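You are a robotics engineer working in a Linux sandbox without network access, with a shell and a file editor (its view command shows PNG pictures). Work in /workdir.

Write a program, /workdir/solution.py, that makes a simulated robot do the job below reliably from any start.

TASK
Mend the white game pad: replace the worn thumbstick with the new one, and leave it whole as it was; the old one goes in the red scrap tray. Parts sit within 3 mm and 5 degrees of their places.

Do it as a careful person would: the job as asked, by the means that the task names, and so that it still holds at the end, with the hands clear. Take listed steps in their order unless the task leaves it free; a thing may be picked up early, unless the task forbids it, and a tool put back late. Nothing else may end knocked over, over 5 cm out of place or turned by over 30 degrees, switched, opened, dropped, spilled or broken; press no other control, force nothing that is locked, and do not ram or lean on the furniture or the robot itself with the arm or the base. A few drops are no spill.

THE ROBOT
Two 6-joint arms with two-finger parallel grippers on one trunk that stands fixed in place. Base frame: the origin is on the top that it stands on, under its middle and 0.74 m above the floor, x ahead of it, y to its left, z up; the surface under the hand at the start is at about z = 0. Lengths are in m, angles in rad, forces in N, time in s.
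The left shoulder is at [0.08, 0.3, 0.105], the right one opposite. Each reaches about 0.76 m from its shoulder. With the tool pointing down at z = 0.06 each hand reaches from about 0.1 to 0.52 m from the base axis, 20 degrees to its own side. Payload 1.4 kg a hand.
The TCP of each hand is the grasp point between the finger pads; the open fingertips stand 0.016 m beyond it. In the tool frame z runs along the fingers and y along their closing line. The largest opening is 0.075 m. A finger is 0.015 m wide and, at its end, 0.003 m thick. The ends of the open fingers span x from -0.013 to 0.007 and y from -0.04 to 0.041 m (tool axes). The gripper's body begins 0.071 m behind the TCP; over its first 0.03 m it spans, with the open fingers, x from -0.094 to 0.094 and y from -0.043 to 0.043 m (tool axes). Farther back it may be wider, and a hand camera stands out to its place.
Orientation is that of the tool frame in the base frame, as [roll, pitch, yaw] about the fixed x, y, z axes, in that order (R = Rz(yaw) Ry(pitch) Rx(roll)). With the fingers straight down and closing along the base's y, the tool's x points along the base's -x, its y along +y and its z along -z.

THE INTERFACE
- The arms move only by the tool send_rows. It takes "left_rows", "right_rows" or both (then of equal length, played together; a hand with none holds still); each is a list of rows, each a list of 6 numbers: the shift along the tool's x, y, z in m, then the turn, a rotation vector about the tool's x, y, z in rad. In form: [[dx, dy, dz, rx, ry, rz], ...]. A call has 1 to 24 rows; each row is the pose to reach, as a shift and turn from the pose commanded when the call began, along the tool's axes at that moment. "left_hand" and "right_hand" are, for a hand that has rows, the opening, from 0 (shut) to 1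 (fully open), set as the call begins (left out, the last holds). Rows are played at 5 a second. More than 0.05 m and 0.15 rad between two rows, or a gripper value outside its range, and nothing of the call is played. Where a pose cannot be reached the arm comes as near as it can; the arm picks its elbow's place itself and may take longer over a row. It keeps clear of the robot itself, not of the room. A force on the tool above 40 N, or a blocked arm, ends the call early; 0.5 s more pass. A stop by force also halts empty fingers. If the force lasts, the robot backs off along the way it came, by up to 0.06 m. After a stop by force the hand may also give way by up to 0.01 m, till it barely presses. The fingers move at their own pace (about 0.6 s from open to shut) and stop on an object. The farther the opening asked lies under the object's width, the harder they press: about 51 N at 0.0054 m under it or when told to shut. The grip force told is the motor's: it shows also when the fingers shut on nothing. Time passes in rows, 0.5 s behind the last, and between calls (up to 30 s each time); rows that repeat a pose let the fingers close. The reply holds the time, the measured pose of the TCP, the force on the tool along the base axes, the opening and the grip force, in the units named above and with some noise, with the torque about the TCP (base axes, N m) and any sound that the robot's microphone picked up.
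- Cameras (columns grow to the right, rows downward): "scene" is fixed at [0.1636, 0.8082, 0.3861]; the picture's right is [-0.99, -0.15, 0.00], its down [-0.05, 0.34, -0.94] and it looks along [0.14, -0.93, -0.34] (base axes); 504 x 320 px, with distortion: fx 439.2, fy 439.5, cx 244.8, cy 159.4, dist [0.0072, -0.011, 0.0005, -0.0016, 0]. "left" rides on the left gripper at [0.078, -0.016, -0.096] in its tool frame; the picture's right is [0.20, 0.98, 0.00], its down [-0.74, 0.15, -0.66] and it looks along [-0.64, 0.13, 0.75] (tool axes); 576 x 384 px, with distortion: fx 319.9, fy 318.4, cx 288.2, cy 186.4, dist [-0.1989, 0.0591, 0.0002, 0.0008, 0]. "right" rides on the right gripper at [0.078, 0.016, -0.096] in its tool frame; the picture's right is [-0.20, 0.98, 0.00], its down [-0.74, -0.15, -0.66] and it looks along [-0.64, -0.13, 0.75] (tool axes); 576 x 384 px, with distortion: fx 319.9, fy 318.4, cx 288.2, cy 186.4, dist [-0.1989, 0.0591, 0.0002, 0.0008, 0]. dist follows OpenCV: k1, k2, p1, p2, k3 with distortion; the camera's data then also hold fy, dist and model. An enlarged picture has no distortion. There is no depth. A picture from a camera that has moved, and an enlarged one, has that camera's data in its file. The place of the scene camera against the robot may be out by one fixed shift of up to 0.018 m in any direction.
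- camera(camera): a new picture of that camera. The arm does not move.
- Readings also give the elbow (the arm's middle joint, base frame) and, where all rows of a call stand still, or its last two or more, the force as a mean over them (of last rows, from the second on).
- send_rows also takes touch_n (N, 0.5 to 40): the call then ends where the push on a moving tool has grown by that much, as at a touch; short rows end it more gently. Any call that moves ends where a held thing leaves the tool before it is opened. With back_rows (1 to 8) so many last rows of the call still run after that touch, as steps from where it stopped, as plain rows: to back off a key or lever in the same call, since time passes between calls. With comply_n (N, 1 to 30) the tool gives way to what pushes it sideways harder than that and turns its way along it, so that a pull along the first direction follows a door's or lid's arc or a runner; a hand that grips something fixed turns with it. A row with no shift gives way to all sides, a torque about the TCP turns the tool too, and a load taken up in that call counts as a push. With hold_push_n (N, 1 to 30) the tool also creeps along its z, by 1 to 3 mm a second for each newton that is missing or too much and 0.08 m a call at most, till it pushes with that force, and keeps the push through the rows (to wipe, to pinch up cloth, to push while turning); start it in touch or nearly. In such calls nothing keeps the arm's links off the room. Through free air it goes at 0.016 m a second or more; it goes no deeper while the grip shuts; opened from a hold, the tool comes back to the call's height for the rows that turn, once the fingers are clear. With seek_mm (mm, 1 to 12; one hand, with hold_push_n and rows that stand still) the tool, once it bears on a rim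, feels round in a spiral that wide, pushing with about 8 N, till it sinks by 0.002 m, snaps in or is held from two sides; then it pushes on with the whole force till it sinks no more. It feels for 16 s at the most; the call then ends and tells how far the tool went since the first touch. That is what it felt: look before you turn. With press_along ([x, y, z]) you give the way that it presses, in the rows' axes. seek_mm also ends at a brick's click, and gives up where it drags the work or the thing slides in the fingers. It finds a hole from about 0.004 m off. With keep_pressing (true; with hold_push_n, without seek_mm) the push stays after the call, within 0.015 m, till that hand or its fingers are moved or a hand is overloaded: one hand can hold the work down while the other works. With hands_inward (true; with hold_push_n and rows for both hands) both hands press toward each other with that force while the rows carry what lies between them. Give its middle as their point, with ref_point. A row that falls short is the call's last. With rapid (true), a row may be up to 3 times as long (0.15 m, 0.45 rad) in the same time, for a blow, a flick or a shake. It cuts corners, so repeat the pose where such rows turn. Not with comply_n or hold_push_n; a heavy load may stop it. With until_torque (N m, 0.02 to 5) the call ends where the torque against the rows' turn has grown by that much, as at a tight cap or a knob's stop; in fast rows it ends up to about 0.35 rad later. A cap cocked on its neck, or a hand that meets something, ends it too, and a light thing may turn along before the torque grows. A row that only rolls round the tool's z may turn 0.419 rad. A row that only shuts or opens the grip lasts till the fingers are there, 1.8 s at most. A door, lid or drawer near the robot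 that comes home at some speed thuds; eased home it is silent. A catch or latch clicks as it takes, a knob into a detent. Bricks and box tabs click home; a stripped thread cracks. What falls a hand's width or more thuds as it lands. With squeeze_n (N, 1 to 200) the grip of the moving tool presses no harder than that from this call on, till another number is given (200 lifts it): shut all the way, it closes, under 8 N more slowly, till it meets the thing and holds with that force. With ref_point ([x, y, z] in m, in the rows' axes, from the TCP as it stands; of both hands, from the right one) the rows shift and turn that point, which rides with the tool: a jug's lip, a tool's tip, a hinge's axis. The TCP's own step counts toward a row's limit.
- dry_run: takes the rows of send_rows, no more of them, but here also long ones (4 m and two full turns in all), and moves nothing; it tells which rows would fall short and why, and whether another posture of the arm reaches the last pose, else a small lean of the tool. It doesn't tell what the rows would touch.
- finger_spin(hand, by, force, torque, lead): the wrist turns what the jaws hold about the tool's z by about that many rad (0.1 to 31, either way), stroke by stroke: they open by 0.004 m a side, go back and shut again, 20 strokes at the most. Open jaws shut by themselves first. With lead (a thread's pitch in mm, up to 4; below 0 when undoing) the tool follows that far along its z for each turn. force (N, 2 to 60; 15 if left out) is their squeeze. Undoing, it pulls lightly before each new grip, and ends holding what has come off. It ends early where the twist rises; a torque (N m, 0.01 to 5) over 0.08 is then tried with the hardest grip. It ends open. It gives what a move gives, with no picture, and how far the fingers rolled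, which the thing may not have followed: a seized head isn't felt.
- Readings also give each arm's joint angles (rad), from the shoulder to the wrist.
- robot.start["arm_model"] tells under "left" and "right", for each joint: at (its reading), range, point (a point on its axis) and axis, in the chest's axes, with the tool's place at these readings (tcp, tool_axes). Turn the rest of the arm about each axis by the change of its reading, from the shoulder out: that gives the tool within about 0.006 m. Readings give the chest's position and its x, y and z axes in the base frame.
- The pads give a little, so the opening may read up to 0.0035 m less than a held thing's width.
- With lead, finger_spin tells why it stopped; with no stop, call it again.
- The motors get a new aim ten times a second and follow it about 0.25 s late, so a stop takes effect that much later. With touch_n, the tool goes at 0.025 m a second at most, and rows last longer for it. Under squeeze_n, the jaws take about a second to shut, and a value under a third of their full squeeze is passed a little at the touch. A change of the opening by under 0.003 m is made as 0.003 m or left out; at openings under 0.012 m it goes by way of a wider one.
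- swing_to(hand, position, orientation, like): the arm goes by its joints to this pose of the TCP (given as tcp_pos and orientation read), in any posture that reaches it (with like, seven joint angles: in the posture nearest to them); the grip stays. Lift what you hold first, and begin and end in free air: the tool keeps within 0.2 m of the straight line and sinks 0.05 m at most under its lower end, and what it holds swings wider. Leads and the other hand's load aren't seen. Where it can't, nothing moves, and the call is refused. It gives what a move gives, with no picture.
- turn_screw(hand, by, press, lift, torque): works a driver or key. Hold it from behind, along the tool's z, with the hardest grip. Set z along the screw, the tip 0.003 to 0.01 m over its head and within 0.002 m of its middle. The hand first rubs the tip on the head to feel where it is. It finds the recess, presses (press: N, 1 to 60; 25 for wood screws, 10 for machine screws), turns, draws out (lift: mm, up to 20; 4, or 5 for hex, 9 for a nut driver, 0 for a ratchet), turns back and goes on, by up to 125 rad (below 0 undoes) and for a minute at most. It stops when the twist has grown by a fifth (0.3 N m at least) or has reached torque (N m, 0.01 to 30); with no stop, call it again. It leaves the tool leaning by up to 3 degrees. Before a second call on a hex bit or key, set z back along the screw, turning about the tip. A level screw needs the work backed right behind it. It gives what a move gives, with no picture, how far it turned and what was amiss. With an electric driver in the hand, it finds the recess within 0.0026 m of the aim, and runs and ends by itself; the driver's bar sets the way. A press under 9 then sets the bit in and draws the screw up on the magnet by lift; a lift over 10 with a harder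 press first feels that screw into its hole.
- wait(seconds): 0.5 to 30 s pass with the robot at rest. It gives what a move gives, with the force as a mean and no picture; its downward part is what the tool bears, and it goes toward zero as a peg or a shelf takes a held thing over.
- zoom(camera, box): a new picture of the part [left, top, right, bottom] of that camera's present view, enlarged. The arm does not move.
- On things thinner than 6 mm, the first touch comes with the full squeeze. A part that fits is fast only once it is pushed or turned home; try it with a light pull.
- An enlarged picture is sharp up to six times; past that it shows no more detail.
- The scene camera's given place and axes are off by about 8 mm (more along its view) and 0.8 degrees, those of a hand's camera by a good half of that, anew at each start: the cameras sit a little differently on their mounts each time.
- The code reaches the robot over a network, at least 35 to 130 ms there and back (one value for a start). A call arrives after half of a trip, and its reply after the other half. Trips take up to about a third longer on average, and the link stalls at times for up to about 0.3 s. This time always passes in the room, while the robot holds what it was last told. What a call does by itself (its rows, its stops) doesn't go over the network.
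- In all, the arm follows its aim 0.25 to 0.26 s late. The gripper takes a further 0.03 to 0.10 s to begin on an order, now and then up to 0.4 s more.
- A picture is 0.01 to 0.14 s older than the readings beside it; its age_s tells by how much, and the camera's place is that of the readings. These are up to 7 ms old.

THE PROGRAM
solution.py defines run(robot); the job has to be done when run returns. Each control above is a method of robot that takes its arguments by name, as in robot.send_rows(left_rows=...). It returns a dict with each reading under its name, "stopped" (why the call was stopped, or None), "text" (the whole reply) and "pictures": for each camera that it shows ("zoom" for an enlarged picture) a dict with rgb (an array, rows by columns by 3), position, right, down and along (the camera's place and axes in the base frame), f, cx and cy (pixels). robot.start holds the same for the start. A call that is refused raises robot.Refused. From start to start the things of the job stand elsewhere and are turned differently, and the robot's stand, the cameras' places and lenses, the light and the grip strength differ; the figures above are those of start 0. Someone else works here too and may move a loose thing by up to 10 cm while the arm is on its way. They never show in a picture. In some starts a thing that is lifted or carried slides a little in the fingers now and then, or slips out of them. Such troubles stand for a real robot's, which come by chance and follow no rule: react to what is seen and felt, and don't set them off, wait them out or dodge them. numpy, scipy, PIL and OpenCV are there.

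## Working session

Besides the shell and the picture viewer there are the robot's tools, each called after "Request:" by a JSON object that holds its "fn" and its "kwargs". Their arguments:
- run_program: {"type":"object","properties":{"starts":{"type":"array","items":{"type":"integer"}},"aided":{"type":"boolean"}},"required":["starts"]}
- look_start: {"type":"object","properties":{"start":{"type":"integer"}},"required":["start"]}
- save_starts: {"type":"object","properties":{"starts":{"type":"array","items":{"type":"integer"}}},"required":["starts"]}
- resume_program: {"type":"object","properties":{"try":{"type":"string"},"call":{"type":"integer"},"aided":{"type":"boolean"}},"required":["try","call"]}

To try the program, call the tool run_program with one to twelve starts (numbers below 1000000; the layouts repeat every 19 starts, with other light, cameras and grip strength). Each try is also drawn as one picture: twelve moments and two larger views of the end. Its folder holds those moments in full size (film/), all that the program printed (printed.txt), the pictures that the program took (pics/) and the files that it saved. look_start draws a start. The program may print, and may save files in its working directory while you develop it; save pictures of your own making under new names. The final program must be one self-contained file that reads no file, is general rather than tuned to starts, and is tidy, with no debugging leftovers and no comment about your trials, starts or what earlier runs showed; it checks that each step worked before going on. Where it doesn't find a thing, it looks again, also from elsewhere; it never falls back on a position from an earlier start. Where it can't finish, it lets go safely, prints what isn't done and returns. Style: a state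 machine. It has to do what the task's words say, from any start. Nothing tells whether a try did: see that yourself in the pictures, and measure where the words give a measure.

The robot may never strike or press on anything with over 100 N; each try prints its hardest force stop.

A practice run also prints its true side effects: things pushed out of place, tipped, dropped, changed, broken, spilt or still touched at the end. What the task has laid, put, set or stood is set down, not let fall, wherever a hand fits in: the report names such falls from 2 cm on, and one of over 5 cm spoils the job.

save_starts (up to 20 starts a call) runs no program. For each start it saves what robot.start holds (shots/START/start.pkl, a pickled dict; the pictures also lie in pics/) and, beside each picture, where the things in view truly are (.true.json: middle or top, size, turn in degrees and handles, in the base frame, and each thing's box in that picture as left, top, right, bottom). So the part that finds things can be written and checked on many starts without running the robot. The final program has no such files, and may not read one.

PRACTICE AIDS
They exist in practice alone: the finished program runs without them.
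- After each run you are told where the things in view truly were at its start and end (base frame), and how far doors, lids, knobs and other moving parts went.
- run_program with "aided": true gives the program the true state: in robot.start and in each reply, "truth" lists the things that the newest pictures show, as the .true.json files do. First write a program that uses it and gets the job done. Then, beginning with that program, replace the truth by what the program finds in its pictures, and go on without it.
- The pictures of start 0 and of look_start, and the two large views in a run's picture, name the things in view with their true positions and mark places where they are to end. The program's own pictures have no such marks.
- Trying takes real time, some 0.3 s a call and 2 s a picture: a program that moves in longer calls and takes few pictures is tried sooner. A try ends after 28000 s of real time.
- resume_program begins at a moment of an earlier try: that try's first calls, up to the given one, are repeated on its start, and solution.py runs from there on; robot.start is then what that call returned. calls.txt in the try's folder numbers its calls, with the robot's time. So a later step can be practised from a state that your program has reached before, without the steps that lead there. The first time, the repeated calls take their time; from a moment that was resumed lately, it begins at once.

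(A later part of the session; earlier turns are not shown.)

```bash
cd /workdir && cat src/f_bench.py
```

```text
# --------------------------------------------------------------------------
# The bench: what stands where, how to find it, and how to get there.
# --------------------------------------------------------------------------
WORK = flat(320, 70, 0, -35 * DEG)  # both hands reach the pad here
SPARE_ROOM = (215, -65), (445, 335)  # parts may be laid aside between these corners
CLEARANCE, EMPTY_CLEARANCE = 14.0, 24.0  # under a carried part, and under empty fingers
WIDER = 16  # on the open mat, the fingers open this much more
DRAG = 30  # a hemmed-in part is drawn this far along the mat
HOLD_DOWN = 10, 18  # the least and the most force with which the pad is held down
LOOSE = spread(8, 8, 8, 0.15, 0.15, 0.15)
SKY = 1e6 * UP
MOST_LEAN = 35 * DEG  # of a hand near the mat
WEAK_MATCH, GOOD_MATCH, SURE_MATCH, CLEAR_MATCH = 0.3, 0.45, 0.52, 0.7
AMPLE, TIGHT = 16, 6  # room between things that are laid aside
# Where the left hand rests and where it looks from (x, y, yaw); the right one's are mirrored.
REST = (330, 330, 0.0)
LOOKOUTS = [(250, 110, 0.0), (250, 215, 0.0), (330, 140, 0.0), (260, 150, -1.4), (250, 10, 0.0),
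            (260, 210, 1.3), (350, 300, 0.0), (370, 240, -1.4), (230, 320, 0.0), (330, 300, 1.4)]


class Bench:
    """The two arms, and the program's belief about the things before them."""

    def __init__(self, robot):
        self.left, self.right = Arm(robot, "left", self.listen), Arm(robot, "right", self.listen)
        self.places = {}  # poses of the things on the mat
        self.askew = set()  # those of them that do not stand flat on it
        self.fitted = [CROSS, DISC, PLATE, CAP, BRACKET, WORN, SOUND]  # what is on the pad
        self.seats = {part: part.seat for part in self.fitted}
        self.set_worn_side(0)
        self.holder = self.carried = self.in_hand = None  # arm, part, and its pose in the tool's frame
        self.width = 0.0  # of the part, where it is held
        self.pressing = None  # the point of the pad that the right hand holds down
        self.work = WORK
        self.fast = self.push_fits()  # how many push fits are home, by their sounds

    def listen(self, reply):
        heard = "".join(line for line in reply["text"].splitlines() if line.startswith("heard"))
        self.fast += heard.count("snap") - heard.count("pop")
        if reply.get("stopped"):
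            for arm in (self.left, self.right):
                arm.halt(reply)

    def push_fits(self):
        return sum(bool(part.hold) for part in self.fitted)

    def set_worn_side(self, side):
        self.seats[WORN] = self.seats[NEW] = flat(*STICK_PLACES[side], 14)
        self.seats[SOUND] = flat(*STICK_PLACES[1 - side], 14)

    def place_of(self, part):
        return self.places[PAD] @ self.seats[part] if part in self.fitted else self.places[part]

    def over_pad(self, point, margin=0.0):
        """Whether a point lies over the part of the pad that the face plate covers."""
        return PAD in self.places and PLATE.gaps(self.places[PAD], [point])[0] <= margin

    def shape_of(self, part, without=None):
        if part is not PAD:
            return part.shape
        return sum((p.shape.placed(self.seats[p]) for p in self.fitted if p is not without), PAD.shape)

    def in_the_way(self, part):
        """All else that may hide a part from a camera."""
        shape = Shape()
        for other, frame in self.places.items():
            if other is not part and not (other is PAD and part in self.fitted):
                shape += self.shape_of(other).placed(frame, hiding_only=True)
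        if part in self.fitted:
            shape += self.shape_of(PAD, without=part).placed(self.places[PAD], hiding_only=True)
        if self.carried not in (None, part):
            shape += self.shape_of(self.carried).placed(self.holder.tool @ self.in_hand, hiding_only=True)
        return shape

    # ---- seeing ----

    def match(self, view, part, guess, covariance, reach, turn):
        """The best fit of a part near a guess."""
        shape, others = self.shape_of(part), self.in_the_way(part)
        fit = refine(view, shape, guess, guess, covariance, others)
        if fit.score < 0.6:
            eye, depths = view.camera[:3, 3], (0.93, 1, 1.07) if reach > 10 else (1,)
            steps = 20 * np.arange(-int(reach / 20 + 0.3), int(reach / 20 + 0.3) + 1)
            points = [guess[:3, 3] + (x, y, 0) for x in steps for y in steps if np.hypot(x, y) < reach + 6]
            yaws = np.linspace(-turn, turn, 2 * int(turn / 0.1 + 0.5) + 1) if turn > 0.05 else (0,)
            frames = [pose(eye + depth * (point - eye), rot(yaw * UP) @ guess[:3, :3])
                      for point in points for depth in depths for yaw in yaws]
            starts = search(view, shape, frames, min(reach, 15), others, shrink=4 if reach > 10 else 3)
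            fit = best([fit] + [refine(view, shape, s, guess, covariance, others) for s in starts])
        return fit

    def pore_over(self, view, part, guess, reach, most_turn, most_tilt, step):
        """The best fits of a part that may be shifted, turned and tilted from a guess; no two of them alike."""
        eye, middle, others = view.camera[:3, 3], apply(guess, part.middle), self.in_the_way(part)
        most_turn = min(most_turn, PI / part.folds) if part.folds <= 4 else 0
        turns = [guess[:3, :3] @ turn for turn in attitudes(most_turn, most_tilt, step)]
        frames = [pose(eye + depth * (middle - eye) - turn @ part.middle, turn)
                  for turn in turns for depth in np.exp(0.3 * min(step, 0.3) * np.arange(-2, 3))]
        fits = [Fit(frame, None) for frame in [guess] + search(view, part.marked, frames, reach, keep=40)]
        for keep in (12, 6):
            fits = [refine(view, part.marked, fit.frame, fit.frame, LOOSE, others) for fit in fits]
            fits = [fit for fit in fits if -12 < part.lowest(fit.frame) < 62]
            fits.sort(key=lambda fit: -fit.proof)
            fits = [fit for i, fit in enumerate(fits)
                    if all(distance(fit.frame, better.frame)[0] > 2 for better in fits[:i])][:keep]
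        return fits

    def trace_askew(self, part, guess, arm, reach=8.0):
        """Looks for a part that lies askew near a guess; the best fit."""
        view = arm.picture(apply(guess, part.corners(reach)))
        fit = refine(view, part.marked, guess, guess, LOOSE, self.in_the_way(part))
        for _ in range(2):
            if fit.proof < CLEAR_MATCH:
                fit = max([fit] + self.pore_over(view, part, guess, reach, 0.1, 0.3, 0.1), key=lambda f: f.proof)
                guess = fit.frame
        # Its distance is less sure than that it is not in the mat.
        ray = fit.frame[:3, 3] - view.camera[:3, 3]
        fit.frame = shifted(fit.frame, ray / ray[2] * np.clip(-part.lowest(fit.frame), 0, 5))
        return fit

    def sight(self, arm, part, guess, reach=6.0, turn=0.04, sure=False):
        """Looks for a thing near a guess; its pose, or None."""
        if part in self.askew:
            fit = self.trace_askew(part, guess, arm, reach)
            return fit.frame if fit.proof > GOOD_MATCH else None
        view = arm.picture(apply(guess, part.corners(0.7 * reach)))
        covariance = arm.expect(guess, reach / 2, turn)
        fit = self.match(view, part, guess, covariance, reach, turn)
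        least = WEAK_MATCH if reach < 8 and distance(guess, fit.frame)[0] < 2 else GOOD_MATCH
        if fit.score < least or fit.share < 0.07 or (sure and fit.proof < SURE_MATCH):
            return None
        # The tray's plain outline is too vague to correct the arm by.
        return levelled(fit.frame if part is TRAY else arm.learn(fit, guess, covariance), guess[2, 3])

    def glance(self, arm, part, reach=40.0, turn=0.12):
        """Renews the place of a thing; tells whether it was seen."""
        frame = self.sight(arm, part, self.places[part], reach, turn)
        if frame is not None:
            self.places[part] = frame
        return frame is not None

    def follow(self, arm, part, reach=6.0, turn=0.04):
        """Renews the place of a thing that should not have gone far."""
        if not any(self.glance(arm, part, reach * wider, turn * wider) for wider in (1, 3)):
            raise Trouble(f"the {part.name} is not where it was")
        return self.places[part]

    def peer_at(self, thing):
        """Looks for a thing past the carried part, from one side and from the other; tells whether it was seen."""
        arm, over = self.holder, shifted(self.holder.tool, 15 * UP)
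        for aside in (60, -60):
            self.travel(arm, over @ pose((0, aside, 0)))
            if self.glance(arm, thing):
                return True
        return False

    def scan(self, arm, part):
        """Looks for a thing anywhere in the hand's present view; its pose, or None."""
        view, size = arm.picture(), np.linalg.norm(part.high - part.low)
        tiles = np.array([(x, y, 0.0) for x in range(170, 520, 45) for y in range(-340, 450, 45)])
        local = apply(inv(view.camera), tiles)
        tiles = tiles[view.spans(local, -10) & (np.linalg.norm(local, axis=1) < 400)]
        yaws = np.arange(0, 2 * PI / part.folds, 0.175 if size > 60 else 0.27)
        frames = [flat(*tile, yaw) for tile in tiles for yaw in yaws]
        tried = []
        for frame in search(view, self.shape_of(part), frames, 26, self.in_the_way(part),
                            shrink=4 if size > 100 else 2, keep=40):
            guess = flat(*view.on_level(view.pixels(frame[:3, 3]), 0), yaw_of(frame))
            taken = any(thing.gaps(place, [guess[:3, 3]])[0] == 0 for thing, place in self.places.items()
                        if thing is not PAD) or self.over_pad(guess[:3, 3])
            if len(tried) < 4 and not taken and all(distance(guess, t)[0] > 12 for t in tried):
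                tried.append(guess)
                found = self.sight(arm, part, guess, 14, 0.2 if size > 60 else PI / part.folds, sure=True)
                if found is not None:
                    return found
        return None

    def lookouts(self, near, arms):
        """Takes a hand to one lookout after the other, beginning near a pose; yields its arm there."""
        lookouts = [(arm, self.mirrored(arm, place, 130)) for place in LOOKOUTS for arm in arms]
        lookouts.sort(key=lambda item: np.linalg.norm(apply(item[1], (-40, 0, 146))[:2] - near[:2, 3]))
        for arm, lookout in lookouts:
            self.make_way_for(arm)
            self.travel(arm, lookout, opening=None if arm is self.holder else 75)
            yield arm

    def hunt(self, part, near):
        """Looks all over the mat for a thing that stands on it; tells whether it was found."""
        self.forget(part)
        for arm in self.lookouts(near, [self.left, self.right]):
            frame = self.scan(arm, part)
            if frame is not None:
                turn = yaw_of(frame) - yaw_of(near)
                self.places[part] = frame @ flat(0, 0, 0, wrap(turn, 2 * PI / part.folds) - turn)
                return True
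        return False

    def look_around(self, part, near, most_turn, most_tilt, least):
        """Looks from three sides for a part that has fallen; tells whether it was found."""
        arm = self.left if near[1, 3] > -60 else self.right
        self.make_way_for(arm)
        self.forget(part)
        for side in (0, 1.1, -1.1):
            lookout = pointing_down((*near[:2, 3], 112), yaw_of(WORK) * (arm is self.left) + side) @ pose((20, 0, 0))
            self.travel(arm, lookout, opening=75)
            self.glance(arm, PAD)
            view = arm.picture(apply(levelled(near, 15), part.corners(35)))
            guess = levelled(near, 25 - part.middle[2])
            rough = self.pore_over(view, part, guess, 50, most_turn, most_tilt, 0.25 if part.long else 0.33)
            fit = max((self.trace_askew(part, f.frame, arm) for f in rough[:3] if f.proof > WEAK_MATCH),
                      key=lambda f: f.proof, default=Fit(None, None))
            frame = None
            if fit.proof > SURE_MATCH and tilt_of(fit.frame) < (0.07 if part.long else 0.2) and fit.frame[2, 3] < 9:
                guess = flat(*view.on_level(view.pixels(fit.frame[:3, 3]), 0), yaw_of(fit.frame))
                frame = self.sight(arm, part, guess, sure=True)
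            if frame is None and fit.proof > least:
                frame = fit.frame
                self.askew.add(part)
            if frame is not None:
                self.places[part] = frame
                return True
        return False

    def forget(self, part):
        self.places.pop(part, None)
        self.askew.discard(part)

    def check_grip(self):
        """Renews the pose of the carried part in the hand, where it may have slid; tells whether it was made out."""
        arm, part = self.holder, self.carried
        if not self.grips(arm):
            raise Trouble(f"the {part.name} has slipped out of the fingers")
        guess = arm.tool @ self.in_hand
        view = arm.picture(np.vstack([apply(shifted(guess, z * UP), part.corners(3)) for z in (0, -6)]))
        axes = np.kron(np.eye(2), self.in_hand[:3, :3])
        covariance = axes.T @ spread(0.6, 0.5, 1.5, 0.02, 0.05, 0.02) @ axes
        others = self.in_the_way(part).placed(pose(-1.5 * UP))  # so that its seat does not seem to swallow it
        fit = refine(view, self.shape_of(part), guess, guess, covariance, others)
        for slide, turn in ((3, 0), (8, 0.1), (14, 0)):
            if fit.score < 0.55:
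                slid = self.match(view, part, shifted(guess, -slide * UP), 9 * covariance, 8, turn)
                risen = slid.frame[2, 3] - guess[2, 3]
                if slid.score > max(fit.score + 0.1, GOOD_MATCH) and risen < (3.5 if slid.score > 0.85 else 1.5):
                    fit = slid
        if fit.score > GOOD_MATCH:
            self.in_hand = inv(arm.tool) @ fit.frame
        return fit.score > WEAK_MATCH

    def grips(self, arm):
        return abs(arm.width - self.width) < 2.5

    def off_seat(self, arm, part):
        """How far a fitted part is seen to be from its seat: (mm aside, mm up, rad)."""
        seat = self.place_of(part)
        view = arm.picture(apply(seat, part.corners(6)))
        fit = self.match(view, part, seat, spread(0.7, 0.7, 3, 0.05, 0.05, 0.08), 6, 0)
        off = twist(inv(seat) @ fit.frame) if fit.score > GOOD_MATCH else np.full(6, np.inf)
        return np.array([np.hypot(*off[:2]), off[2], np.linalg.norm(off[3:])])

    # ---- getting about ----

    @staticmethod
    def mirrored(arm, place, height):
        side = 1 if arm.side == "left" else -1
        return pointing_down((place[0], side * place[1], height), side * place[2])

    def headroom(self, points):
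        """How far these points could sink before one of them is level with the mat or with a thing near it."""
        missing = THINGS - {*self.places, *self.fitted, self.carried}  # these could be anywhere
        floor = np.full(len(points), max((thing.high[2] for thing in missing), default=0.0))
        for thing, frame in self.places.items():
            top = apply(frame, thing.corners())[:, 2].max()
            floor = np.maximum(floor, top * (thing.gaps(frame, points) < 20))
        return (points[:, 2] - floor).min()

    def travel(self, arm, target, opening=None):
        """Takes a hand, and what it carries, over whatever stands between, to above the target."""
        if not arm.aim_known:
            arm.go(shifted(arm.tool, 8 * UP))
            arm.resync()
        start, points, clearance = arm.tool, hand_points(max(arm.width, opening or 0)), EMPTY_CLEARANCE
        if arm is self.holder:
            load = np.vstack([self.carried.plan(), self.carried.corners()])
            points, clearance = np.vstack([points, apply(self.in_hand, load)]), CLEARANCE
        # The hand turns the way that its wrist allows, which need not be the short one.
        swing = (arm.nearly(target) - arm.links) @ arm.chain.motion(arm.links)[1][5]
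        unturned = pose(target[:3, 3], rot(-swing * UP) @ target[:3, :3])
        shift, turn = distance(start, unturned)
        poses = []
        for share in np.linspace(0, 1, int(max(shift / 25, (turn + abs(swing)) / 0.11)) + 2):
            tool = between(start, unturned, share)
            poses.append(pose(tool[:3, 3], rot(share * swing * UP) @ tool[:3, :3]))
        heights = [tool[2, 3] - self.headroom(apply(tool, points)) + clearance for tool in poses]
        for i, tool in enumerate(poses):
            height = max(heights[max(i - 1, 0):i + 2])
            tool[2, 3] = height if arm is self.holder and 0 < i < len(poses) - 1 else max(height, tool[2, 3])
        if poses[0][2, 3] > start[2, 3] + 5:
            arm.go(poses[0])
        arm.go(*poses[1:], step=40, opening=opening)

    def rest(self, arm):
        if arm is self.right:
            self.let_pad_go()
        target = self.mirrored(arm, REST, 120)
        if distance(arm.tool, target)[0] > 40:
            self.travel(arm, target)

    def make_way_for(self, arm):
        if arm is self.right:
            self.let_pad_go()
            self.rest(self.left)
        elif self.pressing is None:
            self.rest(self.right)

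    def is_clear(self, part, frame, room=0):
        """Whether a part would stand well clear of the pad and the work place, and with room beside all else."""
        others = [(thing, place) for thing, place in self.places.items() if thing is not part]
        if part is not PAD:
            others.append((PAD, self.work))
        return all(min(thing.gaps(place, apply(frame, part.footprint())).min(),
                       part.gaps(frame, apply(place, thing.footprint())).min()) >= (AMPLE if thing is PAD else room)
                   for thing, place in others)

    def free_spots(self, part, near, yaws):
        """Poses in which a part would stand clear: the roomy ones first, and of those the nearest."""
        (left, low), (right, high) = SPARE_ROOM
        spots = [tuple(near)] + list(itertools.product(range(left, right, 15), range(low, high, 15)))
        spots.sort(key=lambda spot: np.linalg.norm(np.subtract(spot, near)))
        for room, spot, yaw in itertools.product((AMPLE, TIGHT), spots, yaws):
            points = apply(flat(*spot, 0, yaw), part.footprint())
            inside = np.all((points[:, :2] > (left - 5, low - 5)) & (points[:, :2] < (right + 5, high + 5)))
            if inside and self.is_clear(part, flat(*spot, 0, yaw), room):
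                yield flat(*spot, 0, yaw)

    def hand_fits(self, part, frame, grasp, width, opening=None):
        """Whether the hand can be at a part without meeting anything; with an opening, also come down around it."""
        tool, gaps = frame @ grasp, np.linspace(width, (opening or width) + 2, 3)
        swept = apply(tool, np.vstack([hand_points(gap) for gap in gaps]))
        if swept[:, 2].min() < 0.3 or self.in_the_way(part).hides(swept - 0.5 * UP, SKY).any():
            return False
        itself = part.shape.placed(frame, hiding_only=True)
        return not (opening and itself.hides(apply(tool, hand_points(opening - 2)), SKY).any())

    def opening_for(self, part, frame, grasp):
        """How wide the fingers have room to be when they come down around a part on the mat, or None."""
        openings = min(part.opening + WIDER, 75), part.opening
        return next((wide for wide in openings if self.hand_fits(part, frame, grasp, part.width, wide)), None)

    def pinch_for(self, part):
        """The best (arm, grasp, width, opening) for a part that lies askew or hemmed in, or None."""
        frame, options = self.places[part], []
        for (pinch, width), pitch in itertools.product(part.pinches(), np.arange(0, 360, 8) * DEG):
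            tips = pinch @ pose(rotation=rot((0, pitch, 0)))
            before, after = lean_of(frame @ tips), lean_of(tips)  # as it lies, and with the part upright
            if before < MOST_LEAN + 0.02:
                cost = 0.5 * before + after + 2 * max(after - MOST_LEAN, 0) + abs(pinch[0, 3]) / 150
                options += [(cost - depth / 20 - gap / 100, tips @ pose((0, 0, depth - FINGER_LENGTH)), width, gap)
                            for depth in (7, 5, 3, 1, -1) for gap in (14, 8)]
        options.sort(key=lambda option: option[0])
        for arm in (self.left, self.right):
            for _, grasp, width, gap in options[:3000]:
                if self.hand_fits(part, frame, grasp, width, width + gap) and arm.reaches(frame @ grasp, 0.1):
                    return arm, grasp, width, width + gap
        return None

    def drag_for(self, part):
        """The best (arm, tool in the part's frame, shift) to draw a long part aside by a stick hole, or None."""
        frame, (low, high) = self.places[part], np.array(SPARE_ROOM)

        def room_at(point):
            gaps = [thing.gaps(place, [point])[0] for thing, place in self.places.items() if thing is not part]
            return min(*gaps, *(point[:2] - low + 40), *(high - point[:2] + 40))

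        pulls = [(np.r_[place, part.high[2] - 5 + FINGER_LENGTH], np.r_[shift, 0])
                 for place in STICK_PLACES for shift in circle(DRAG, count=12)[0]]
        pulls.sort(key=lambda pull: -room_at(apply(frame, pull[0]) + 1.5 * pull[1]))
        yaws = yaw_of(WORK) - yaw_of(frame) + np.array([0, 0.8, -0.8, 1.6, -1.6])
        for (point, shift), yaw, arm in itertools.product(pulls[:8], yaws, (self.left, self.right)):
            tip = pointing_down(point, yaw) @ pose((1.5, 0, 0))
            if self.hand_fits(part, frame, tip, 0) and all(arm.reaches(shifted(frame @ tip, s)) for s in (0, shift)):
                return arm, tip, shift
        return None

    def righted(self, spot):
        """The pose in which the carried part can be left at a spot, as upright as the hand can lean."""
        tool = spot @ inv(self.in_hand)
        back = rot(unit(np.cross(UP, tool[:3, 2])) * max(lean_of(tool) - MOST_LEAN, 0))
        frame = pose(apply(spot, self.carried.middle) - back @ spot[:3, :3] @ self.carried.middle, back @ spot[:3, :3])
        hand = apply(frame @ inv(self.in_hand), hand_points(self.width))
        return shifted(frame, -min(hand[:, 2].min(), self.carried.lowest(frame)) * UP)

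    # ---- pressing with shut fingers ----

    def poise(self, arm, target, gap, tolerance, thing=PAD):
        """Brings the tool to `gap` over a pose in a thing's frame, so that a dip will take it there."""
        for attempt in range(8):
            arm.land(arm.dipped(arm.nearly(self.places[thing] @ target), -gap))
            aim = self.follow(arm, thing) @ target
            above = arm.tool[2, 3] - aim[2, 3]
            miss = arm.chain.forward(arm.dipped(arm.links, above))[:2, 3] - aim[:2, 3]
            if np.linalg.norm(miss) < tolerance * (1 + 0.15 * attempt):
                return above
        raise Trouble(f"the {arm.side} fingertips do not get into place")

    @staticmethod
    def leaning(hold, up=0.0, back=0.0):
        """The right tool in the pad's frame, leaning away over the grips, with its tip at a hold."""
        axes = rot(PI / 2 * UP) @ rot((0, -hold[3], 0)) @ pointing_down((0, 0, 0))[:3, :3] @ rot(-PI / 2 * UP)
        return pose(np.add(hold[:3], (0, -back, up)) - FINGER_LENGTH * axes[:, 2], axes)

    def reach_for_pad(self, hold):
        """Brings the right hand's shut fingers near enough to the pad for a good look."""
        arm = self.right
        self.make_way_for(arm)
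        if not arm.aim_known:
            arm.resync()
        arm.go(*(self.places[PAD] @ self.leaning((0,) + hold[1:], *off) for off in ((70, 110), (45, 35))), opening=0)
        self.pressing = hold

    def hold_pad_down(self):
        """Sets those fingers on the pad and presses."""
        arm, hold = self.right, self.pressing
        arm.go(*(self.places[PAD] @ self.leaning(hold, *off) for off in ((40, 30), (14, 5))))
        self.follow(arm, PAD, 8)
        arm.dip(self.poise(arm, self.leaning(hold), 5, 2.5) + 2)
        self.bear_down(arm.links, 2, 4.5, 7, HOLD_DOWN[0])

    def bear_down(self, links, *forces):
        self.right.strain(links, -np.r_[forces, forces[-1]])
        if distance(self.right.chain.forward(links), self.right.tool)[0] > 12:
            raise Trouble("the right fingers have slid off the game pad")

    def let_pad_go(self):
        if self.pressing is not None:
            arm, self.pressing = self.right, None
            arm.strain(arm.links, (-6, -3, 0))
            away = self.places[PAD][:3, :3] @ (0, -1, 0)
            arm.go(shifted(arm.tool, 25 * UP + 10 * away), shifted(arm.tool, 65 * UP + 110 * away))
```

```bash
cd /workdir && sed -n 1,330p src/g_job.py
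```

```text
# --------------------------------------------------------------------------
# The job, as a state machine that works through a list of steps.  Each step
# takes one part to one goal; each state does its work, checks it, and names
# the next state.
# --------------------------------------------------------------------------
ASIDE, AT_WORK, IN_TRAY, AT_HOME = "aside", "to the work place", "into the tray", "back to its place"
ON_SEAT, CHECKED = "onto its seat", "checked"
STICK_CHECKS = [(SOUND, CHECKED), (NEW, CHECKED)]
STEPS = ([(NEW, ASIDE), (PAD, AT_WORK)] + [(part, ASIDE) for part in (CROSS, DISC, PLATE, CAP, BRACKET)]
         + [(SOUND, CHECKED), (WORN, IN_TRAY), (NEW, ON_SEAT), (SOUND, CHECKED), (BRACKET, ON_SEAT)] + STICK_CHECKS
         + [(part, ON_SEAT) for part in (CAP, PLATE, CROSS, DISC)] + [(PAD, AT_HOME)])
# Where the search for a thing begins; one that looks the same when turned is taken to face this way.
LEFT_SIDE, RIGHT_SIDE, NEAR_SIDE = flat(350, 130, 0), flat(330, -190, 0), flat(270, -90, 0, -PI / 2)
SQUEEZE = 45
GAP = 3.5  # a part is lined up this far short of what it has to slip over
NUDGES = [(0, 0), (0, 0), (0, 0), (0.8, 0), (-0.8, 0), (0, 0.8), (0, -0.8)]
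EASES = [(0.13, 0), (0.06, 0), (0.1, -0.25), (0.1, 0.25)]  # room left to the joints' ends, and the hand's lean
EASY_TWIST = 1.3  # of the wrist
STICK_CAPS = 19.0  # so high over its seat, the bracket meets them from below
TRAY_FLOOR = 4.0
SEATED = np.array([2.0, 1.8, 0.07])  # how far off its seat a part may be: mm aside, mm up, rad
MOST_TROUBLES, MOST_STATES = 5, 150  # in one step
ALL_TROUBLES = 25


class Mender(Bench):
    def __init__(self, robot):
        super().__init__(robot)
        self.steps = list(STEPS)
        self.home = None  # where the pad stood
        self.arm = self.grasp = self.opening = self.target = None  # how the present step is done
        self.last_leg = False  # whether the target is the step's goal
        self.last_seen = None  # where a part was when it went missing
        self.handled = False  # whether the fingers have shut on the part since it was found
        self.states = self.troubles = self.all_troubles = 0

    @property
    def part(self):
        return self.steps[0][0]

    @property
    def goal(self):
        return self.steps[0][1]

    def run(self, state="survey"):
        while state:
            self.states += 1
            if self.states > MOST_STATES or self.troubles > MOST_TROUBLES or self.all_troubles > ALL_TROUBLES:
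                state = "give_up"
            try:
                state = getattr(self, "state_" + state)()
            except Trouble as trouble:
                print(f"Trouble in state '{state}': {trouble}")
                self.troubles, self.all_troubles = self.troubles + 1, self.all_troubles + 1
                state = "recover"

    # ---- choosing what to do ----

    def state_survey(self):
        for arm in (self.left, self.right):
            arm.resync()
            arm.calibrate()
        for arm in (self.left, self.right):
            if not arm.calibrated and not any(arm.calibrate() for _ in self.lookouts(arm.tool, [arm])):
                raise Trouble(f"the {arm.side} camera does not make out the fingertips")
        for thing, side in ((PAD, LEFT_SIDE), (TRAY, RIGHT_SIDE), (NEW, NEAR_SIDE)):
            if thing not in self.places and not self.hunt(thing, side):
                raise Trouble(f"the {thing.name} is nowhere to be seen")
        self.work = next((place for place in (shifted(WORK, (0, y, 0)) for y in (0, 20, 40, 60))
                          if TRAY.gaps(self.places[TRAY], apply(place, PAD.footprint())).min() > 10), WORK)
        return "plan"

    def goal_poses(self):
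        """The poses that would meet the present step's goal, the best first."""
        part, goal = self.steps[0]
        if goal == ASIDE:
            return list(itertools.islice(self.free_spots(part, part.spot, [yaw_of(WORK)]), 12))
        if goal == IN_TRAY:
            return [flat(*self.places[TRAY][:2, 3], TRAY_FLOOR)]
        if goal == ON_SEAT:
            return [self.places[PAD] @ self.seats[part]]
        if goal == AT_WORK:
            return [self.work]
        return [self.home @ flat(0, 0, 0, yaw) for yaw in (0, 0.1, -0.1, 0.2, -0.2)]

    def ways(self, start, ends, arms, margin, lean, any_facing=False):
        """Each (arm, grasp, start, end) with which one hand can take the part to one of the ends.

        With `any_facing`, the start is given turned to suit the hand; else the grasp is turned.
        """
        part = self.part
        count = 1 if part in self.fitted else max(part.folds, 2)
        turns = [flat(0, 0, 0, 2 * PI * k / count) for k in range(count)]
        grasp = shifted(part.grasp, -part.deeper * UP) if part in self.fitted else part.grasp
        pivot = pose((0, 0, part.grasp[2, 3] - part.waist))
        grasp = grasp @ pivot @ pose(rotation=rot((0, lean, 0))) @ inv(pivot)
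        holds = [(grasp, start @ turn) if any_facing else (turn @ grasp, start) for turn in turns]
        for arm in arms:
            near = [(grasp, frame) for grasp, frame in holds if arm.reaches(frame @ grasp, margin)]
            near.sort(key=lambda hold: max(abs(arm.chain.seed(hold[1] @ hold[0])[5]), EASY_TWIST))
            for (grasp, frame), end in itertools.product(near, ends):
                if arm.reaches(end @ grasp, margin):
                    yield arm, grasp, frame, end

    def first_leg(self, margin, lean):
        """The way to the goal, or else to a spot where the part changes hands or is gripped anew."""
        part, goal = self.steps[0]
        start, ends, both = self.place_of(part), self.goal_poses(), (self.left, self.right)
        first_arms = both[:1] if part.hold and part in self.fitted else both
        last_arms = both[:1] if goal == ON_SEAT else first_arms
        any_facing = part.folds > 1 and goal != ASIDE
        way = next(self.ways(start, ends, last_arms, margin, lean, any_facing), None)
        self.last_leg = way is not None
        if way is None:
            yaws = yaw_of(WORK) + np.array([0, -0.6, -1.2, 0.6, 1.2, 1.8, -1.8][:1 if part.folds > 1 else None])
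            spots = itertools.islice(self.free_spots(part, part.spot or WORK[:2, 3], yaws), 80)
            way = next((first for spot in spots for first in self.ways(start, [spot], first_arms, margin, lean)
                        if next(self.ways(spot, ends, last_arms, margin, 0, any_facing), None)), None)
        return way

    def pad_astray(self):
        shift, turn = distance(self.work, self.places[PAD])
        return shift > 45 or turn > 15 * DEG

    def is_snapped(self, part):
        return bool(part.hold) and part in self.fitted and self.fast >= self.push_fits()

    def goal_is_met(self):
        part, goal = self.steps[0]
        if part in self.fitted:
            return False
        if goal == IN_TRAY:
            return TRAY.gaps(self.places[TRAY], apply(self.places[part], part.corners(-1))).max() == 0
        return goal == ASIDE and part not in self.askew and self.is_clear(part, self.places[part])

    def state_plan(self):
        if not self.steps:
            return "finish"
        part, goal = self.steps[0]
        if goal == CHECKED:
            return "review"
        if self.goal_is_met():
            return "next"
        if part in self.askew:
            return "plan_pinch"
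        if part is not PAD and (part in self.fitted or goal == ON_SEAT) and self.pad_astray():
            self.steps.insert(0, (PAD, AT_WORK))
            return "plan"
        way = next(filter(None, itertools.starmap(self.first_leg, EASES)), None)
        loose = part is not PAD and part not in self.fitted
        opening = way and (self.opening_for(part, way[2], way[1]) if loose else part.opening)
        if not opening and loose:
            return "plan_pinch"
        if not opening:
            raise Trouble(f"no hand can take the {part.name} {goal}")
        self.arm, self.grasp, start, self.target = way
        self.width, self.opening = part.width, opening
        if loose:
            self.places[part] = start
        return "steady" if self.is_snapped(part) else "find"

    def state_plan_pinch(self):
        """A part that lies badly is taken in whatever way it can be, and first set down in the open."""
        way = self.pinch_for(self.part)
        if way is None:
            return "drag"
        self.arm, self.grasp, self.width, self.opening = way
        self.target = None
        return "find"

    def state_drag(self):
        """The shut fingertips draw a part that they cannot get around into the open."""
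        part = self.part
        way = part.long and part not in self.askew and self.drag_for(part)
        if not way:
            raise Trouble(f"the fingers cannot get at the {part.name}")
        (arm, tip, shift), self.opening = way, part.opening
        self.arm = arm
        self.make_way_for(arm)
        self.travel(arm, self.places[part] @ tip, opening=0)
        self.follow(arm, part, 12, 0.08)
        arm.go(shifted(self.places[part] @ tip, 22 * UP), step=12)
        arm.dip(self.poise(arm, tip, 9, 1.5, part) + 1)
        arm.go(shifted(self.places[part] @ tip, shift - 2 * UP), step=5)
        arm.dip(-12)
        self.free_hand()
        self.seek(part)
        self.troubles += 1  # so as not to drag it about for ever
        return "plan"

    # ---- taking a part ----

    def state_steady(self):
        hold = self.part.hold
        if self.pressing != hold:
            self.reach_for_pad(hold)
            if not any(self.glance(self.right, PAD, *limits) for limits in ((20, 0.08), (60, 0.24))):
                self.seek(PAD)
                return "plan"
            if self.pad_astray():
                self.let_pad_go()
                return "plan"
            self.hold_pad_down()
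        return "find"

    def seek(self, thing):
        """Looks all over for a thing that is not where it was."""
        before = self.places[thing]
        self.let_pad_go()
        try:
            if not self.hunt(thing, before):
                raise Trouble(f"the {thing.name} is nowhere to be seen")
        finally:
            self.places.setdefault(thing, before)

    def state_find(self):
        part, arm = self.part, self.arm
        thing = PAD if part in self.fitted else part
        if not self.is_snapped(part):
            self.let_pad_go()
        self.make_way_for(arm)
        before, self.handled = self.places[thing], False
        self.travel(arm, self.place_of(part) @ self.grasp, opening=self.opening)
        if part in self.askew:
            self.glance(arm, PAD, 20, 0.06)
            self.follow(arm, part, 12, 0.08)
        elif not self.glance(arm, thing):
            self.seek(thing)
            return "plan"
        if thing is PAD and self.home is None:
            self.tell_sticks_apart()
        if part in self.fitted and not part.hold and np.any(self.off_seat(arm, part) > SEATED):
            raise Trouble(f"the {part.name} is not on its seat")
        if self.target is None and not self.hand_fits(part, self.places[part], self.grasp, self.width, self.opening):
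            return "plan"
        return "grasp" if distance(before, self.places[thing])[0] < 30 else "plan"

    def tell_sticks_apart(self):
        """The sound stick has a teal ring on a black cap; the worn one is pale."""
        spots = np.array([(x, y, 55.3) for x in range(-7, 8) for y in range(-7, 8) if np.hypot(x, y) < 7.5])
        caps = apply(self.places[PAD], [spots + (*place, 0) for place in STICK_PLACES])
        view = self.arm.picture(np.vstack(caps), most=2)
        colours = view.sample(view.pixels(caps))
        teal = np.percentile(colours @ (-1, 0.5, 0.5) / (colours.mean(2) + 15), 85, axis=1)
        if np.ptp(teal) < 0.3:
            raise Trouble("the worn thumbstick cannot be told from the sound one")
        self.set_worn_side(int(np.argmin(teal)))

    def state_grasp(self):
        part, arm = self.part, self.arm
        thing = PAD if part in self.fitted else part
        across = 1.3 if part in self.fitted else 2.3  # a loose part slides to the middle
        for attempt in range(9):
            target = self.place_of(part) @ self.grasp
            above = arm.tool[2, 3] - target[2, 3]
            lead_in = arm.route(shifted(target, above * UP), shifted(target, 14 * UP), step=15) if above > 16 else None
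            arm.land(arm.nearly(target), lead_in=lead_in)
            self.follow(arm, thing)
            miss = twist(inv(self.place_of(part) @ self.grasp) @ arm.tool)
            if attempt > 1 and miss[2] < -6:
                raise Trouble(f"something is in the way of the fingers at the {part.name}")
            miss[2] -= np.clip(miss[2], -min(1.3 * attempt, 2.0), 0)  # the fingertips may bear on what is below
            if np.all(np.abs(miss) < np.array([1.3, across, 1.0, 0.03, 0.03, 0.03]) * (1 + 0.17 * attempt)):
                break
        else:
            raise Trouble(f"the fingers do not get into place around the {part.name}")
        if part is PAD and self.home is None:
            self.home = self.places[PAD]
        self.in_hand = inv(arm.tool) @ self.place_of(part)
        self.in_hand[1, 3] -= (self.in_hand @ self.grasp)[1, 3]
        self.handled = True
        arm.grip(0, SQUEEZE)
        if not self.grips(arm):
            raise Trouble(f"the fingers have not shut on the {part.name}")
        if self.target is not None and arm.width > self.width + 0.8:
            raise Trouble(f"the {part.name} has tipped between the fingers")
        self.holder, self.carried = arm, part
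        self.opening = self.width + part.opening - part.width  # enough to let go of it
        if part in self.fitted:
            self.fitted.remove(part)
            return "pull" if part.hold else "lift"
        self.forget(part)
        if self.target is None:
            self.check_grip()
            return "unload"
        return "carry"

    def carried_off_seat(self):
        """The carried part's pose in the frame of its seat."""
        return inv(self.places[PAD] @ self.seats[self.part]) @ self.arm.tool @ self.in_hand

    def measure(self):
        """Looks at the carried part and at the pad; the part's height over its seat."""
        if not self.check_grip():
            raise Trouble(f"the {self.part.name} is not in the fingers as it should be")
        self.follow(self.arm, PAD)
        return self.carried_off_seat()[2, 3]

    def over_seat(self, height, nudge=(0, 0)):
        """The tool's pose with the carried part that high over its seat."""
        return self.places[PAD] @ self.seats[self.part] @ pose((*nudge, height)) @ inv(self.in_hand)

    def state_pull(self):
        """Pulls harder and harder, with the pad held down as hard, until the part pops off."""
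        arm = self.arm
        links, start, holding = arm.links, arm.tool[2, 3], self.right.links
        for force in range(6, 34, 3):
            if self.pressing:
                self.bear_down(holding, np.clip(force, *HOLD_DOWN))
            arm.strain(links, (force - 3, force - 1.5, force, force))
            if self.fast <= self.push_fits() or arm.tool[2, 3] > start + 10:
                break
        if self.fast <= self.push_fits() or self.measure() > 7:
            self.fast = self.push_fits()
            return "lift"
        arm.strain(links, (3, 0, -2, 0))
        raise Trouble(f"the {self.part.name} does not come off")

    def state_lift(self):
        part, arm = self.part, self.arm
        if self.measure() < 22 and part is BRACKET:
            return "thread"
        top = part.entries[0][0]
        arm.go(self.over_seat(top + 10), step=6)
        if self.fast > self.push_fits():
            return "pull"  # it has snapped in again
        if self.measure() < top:
            raise Trouble(f"the {part.name} has not come clear of the pad")
        return "carry"
```

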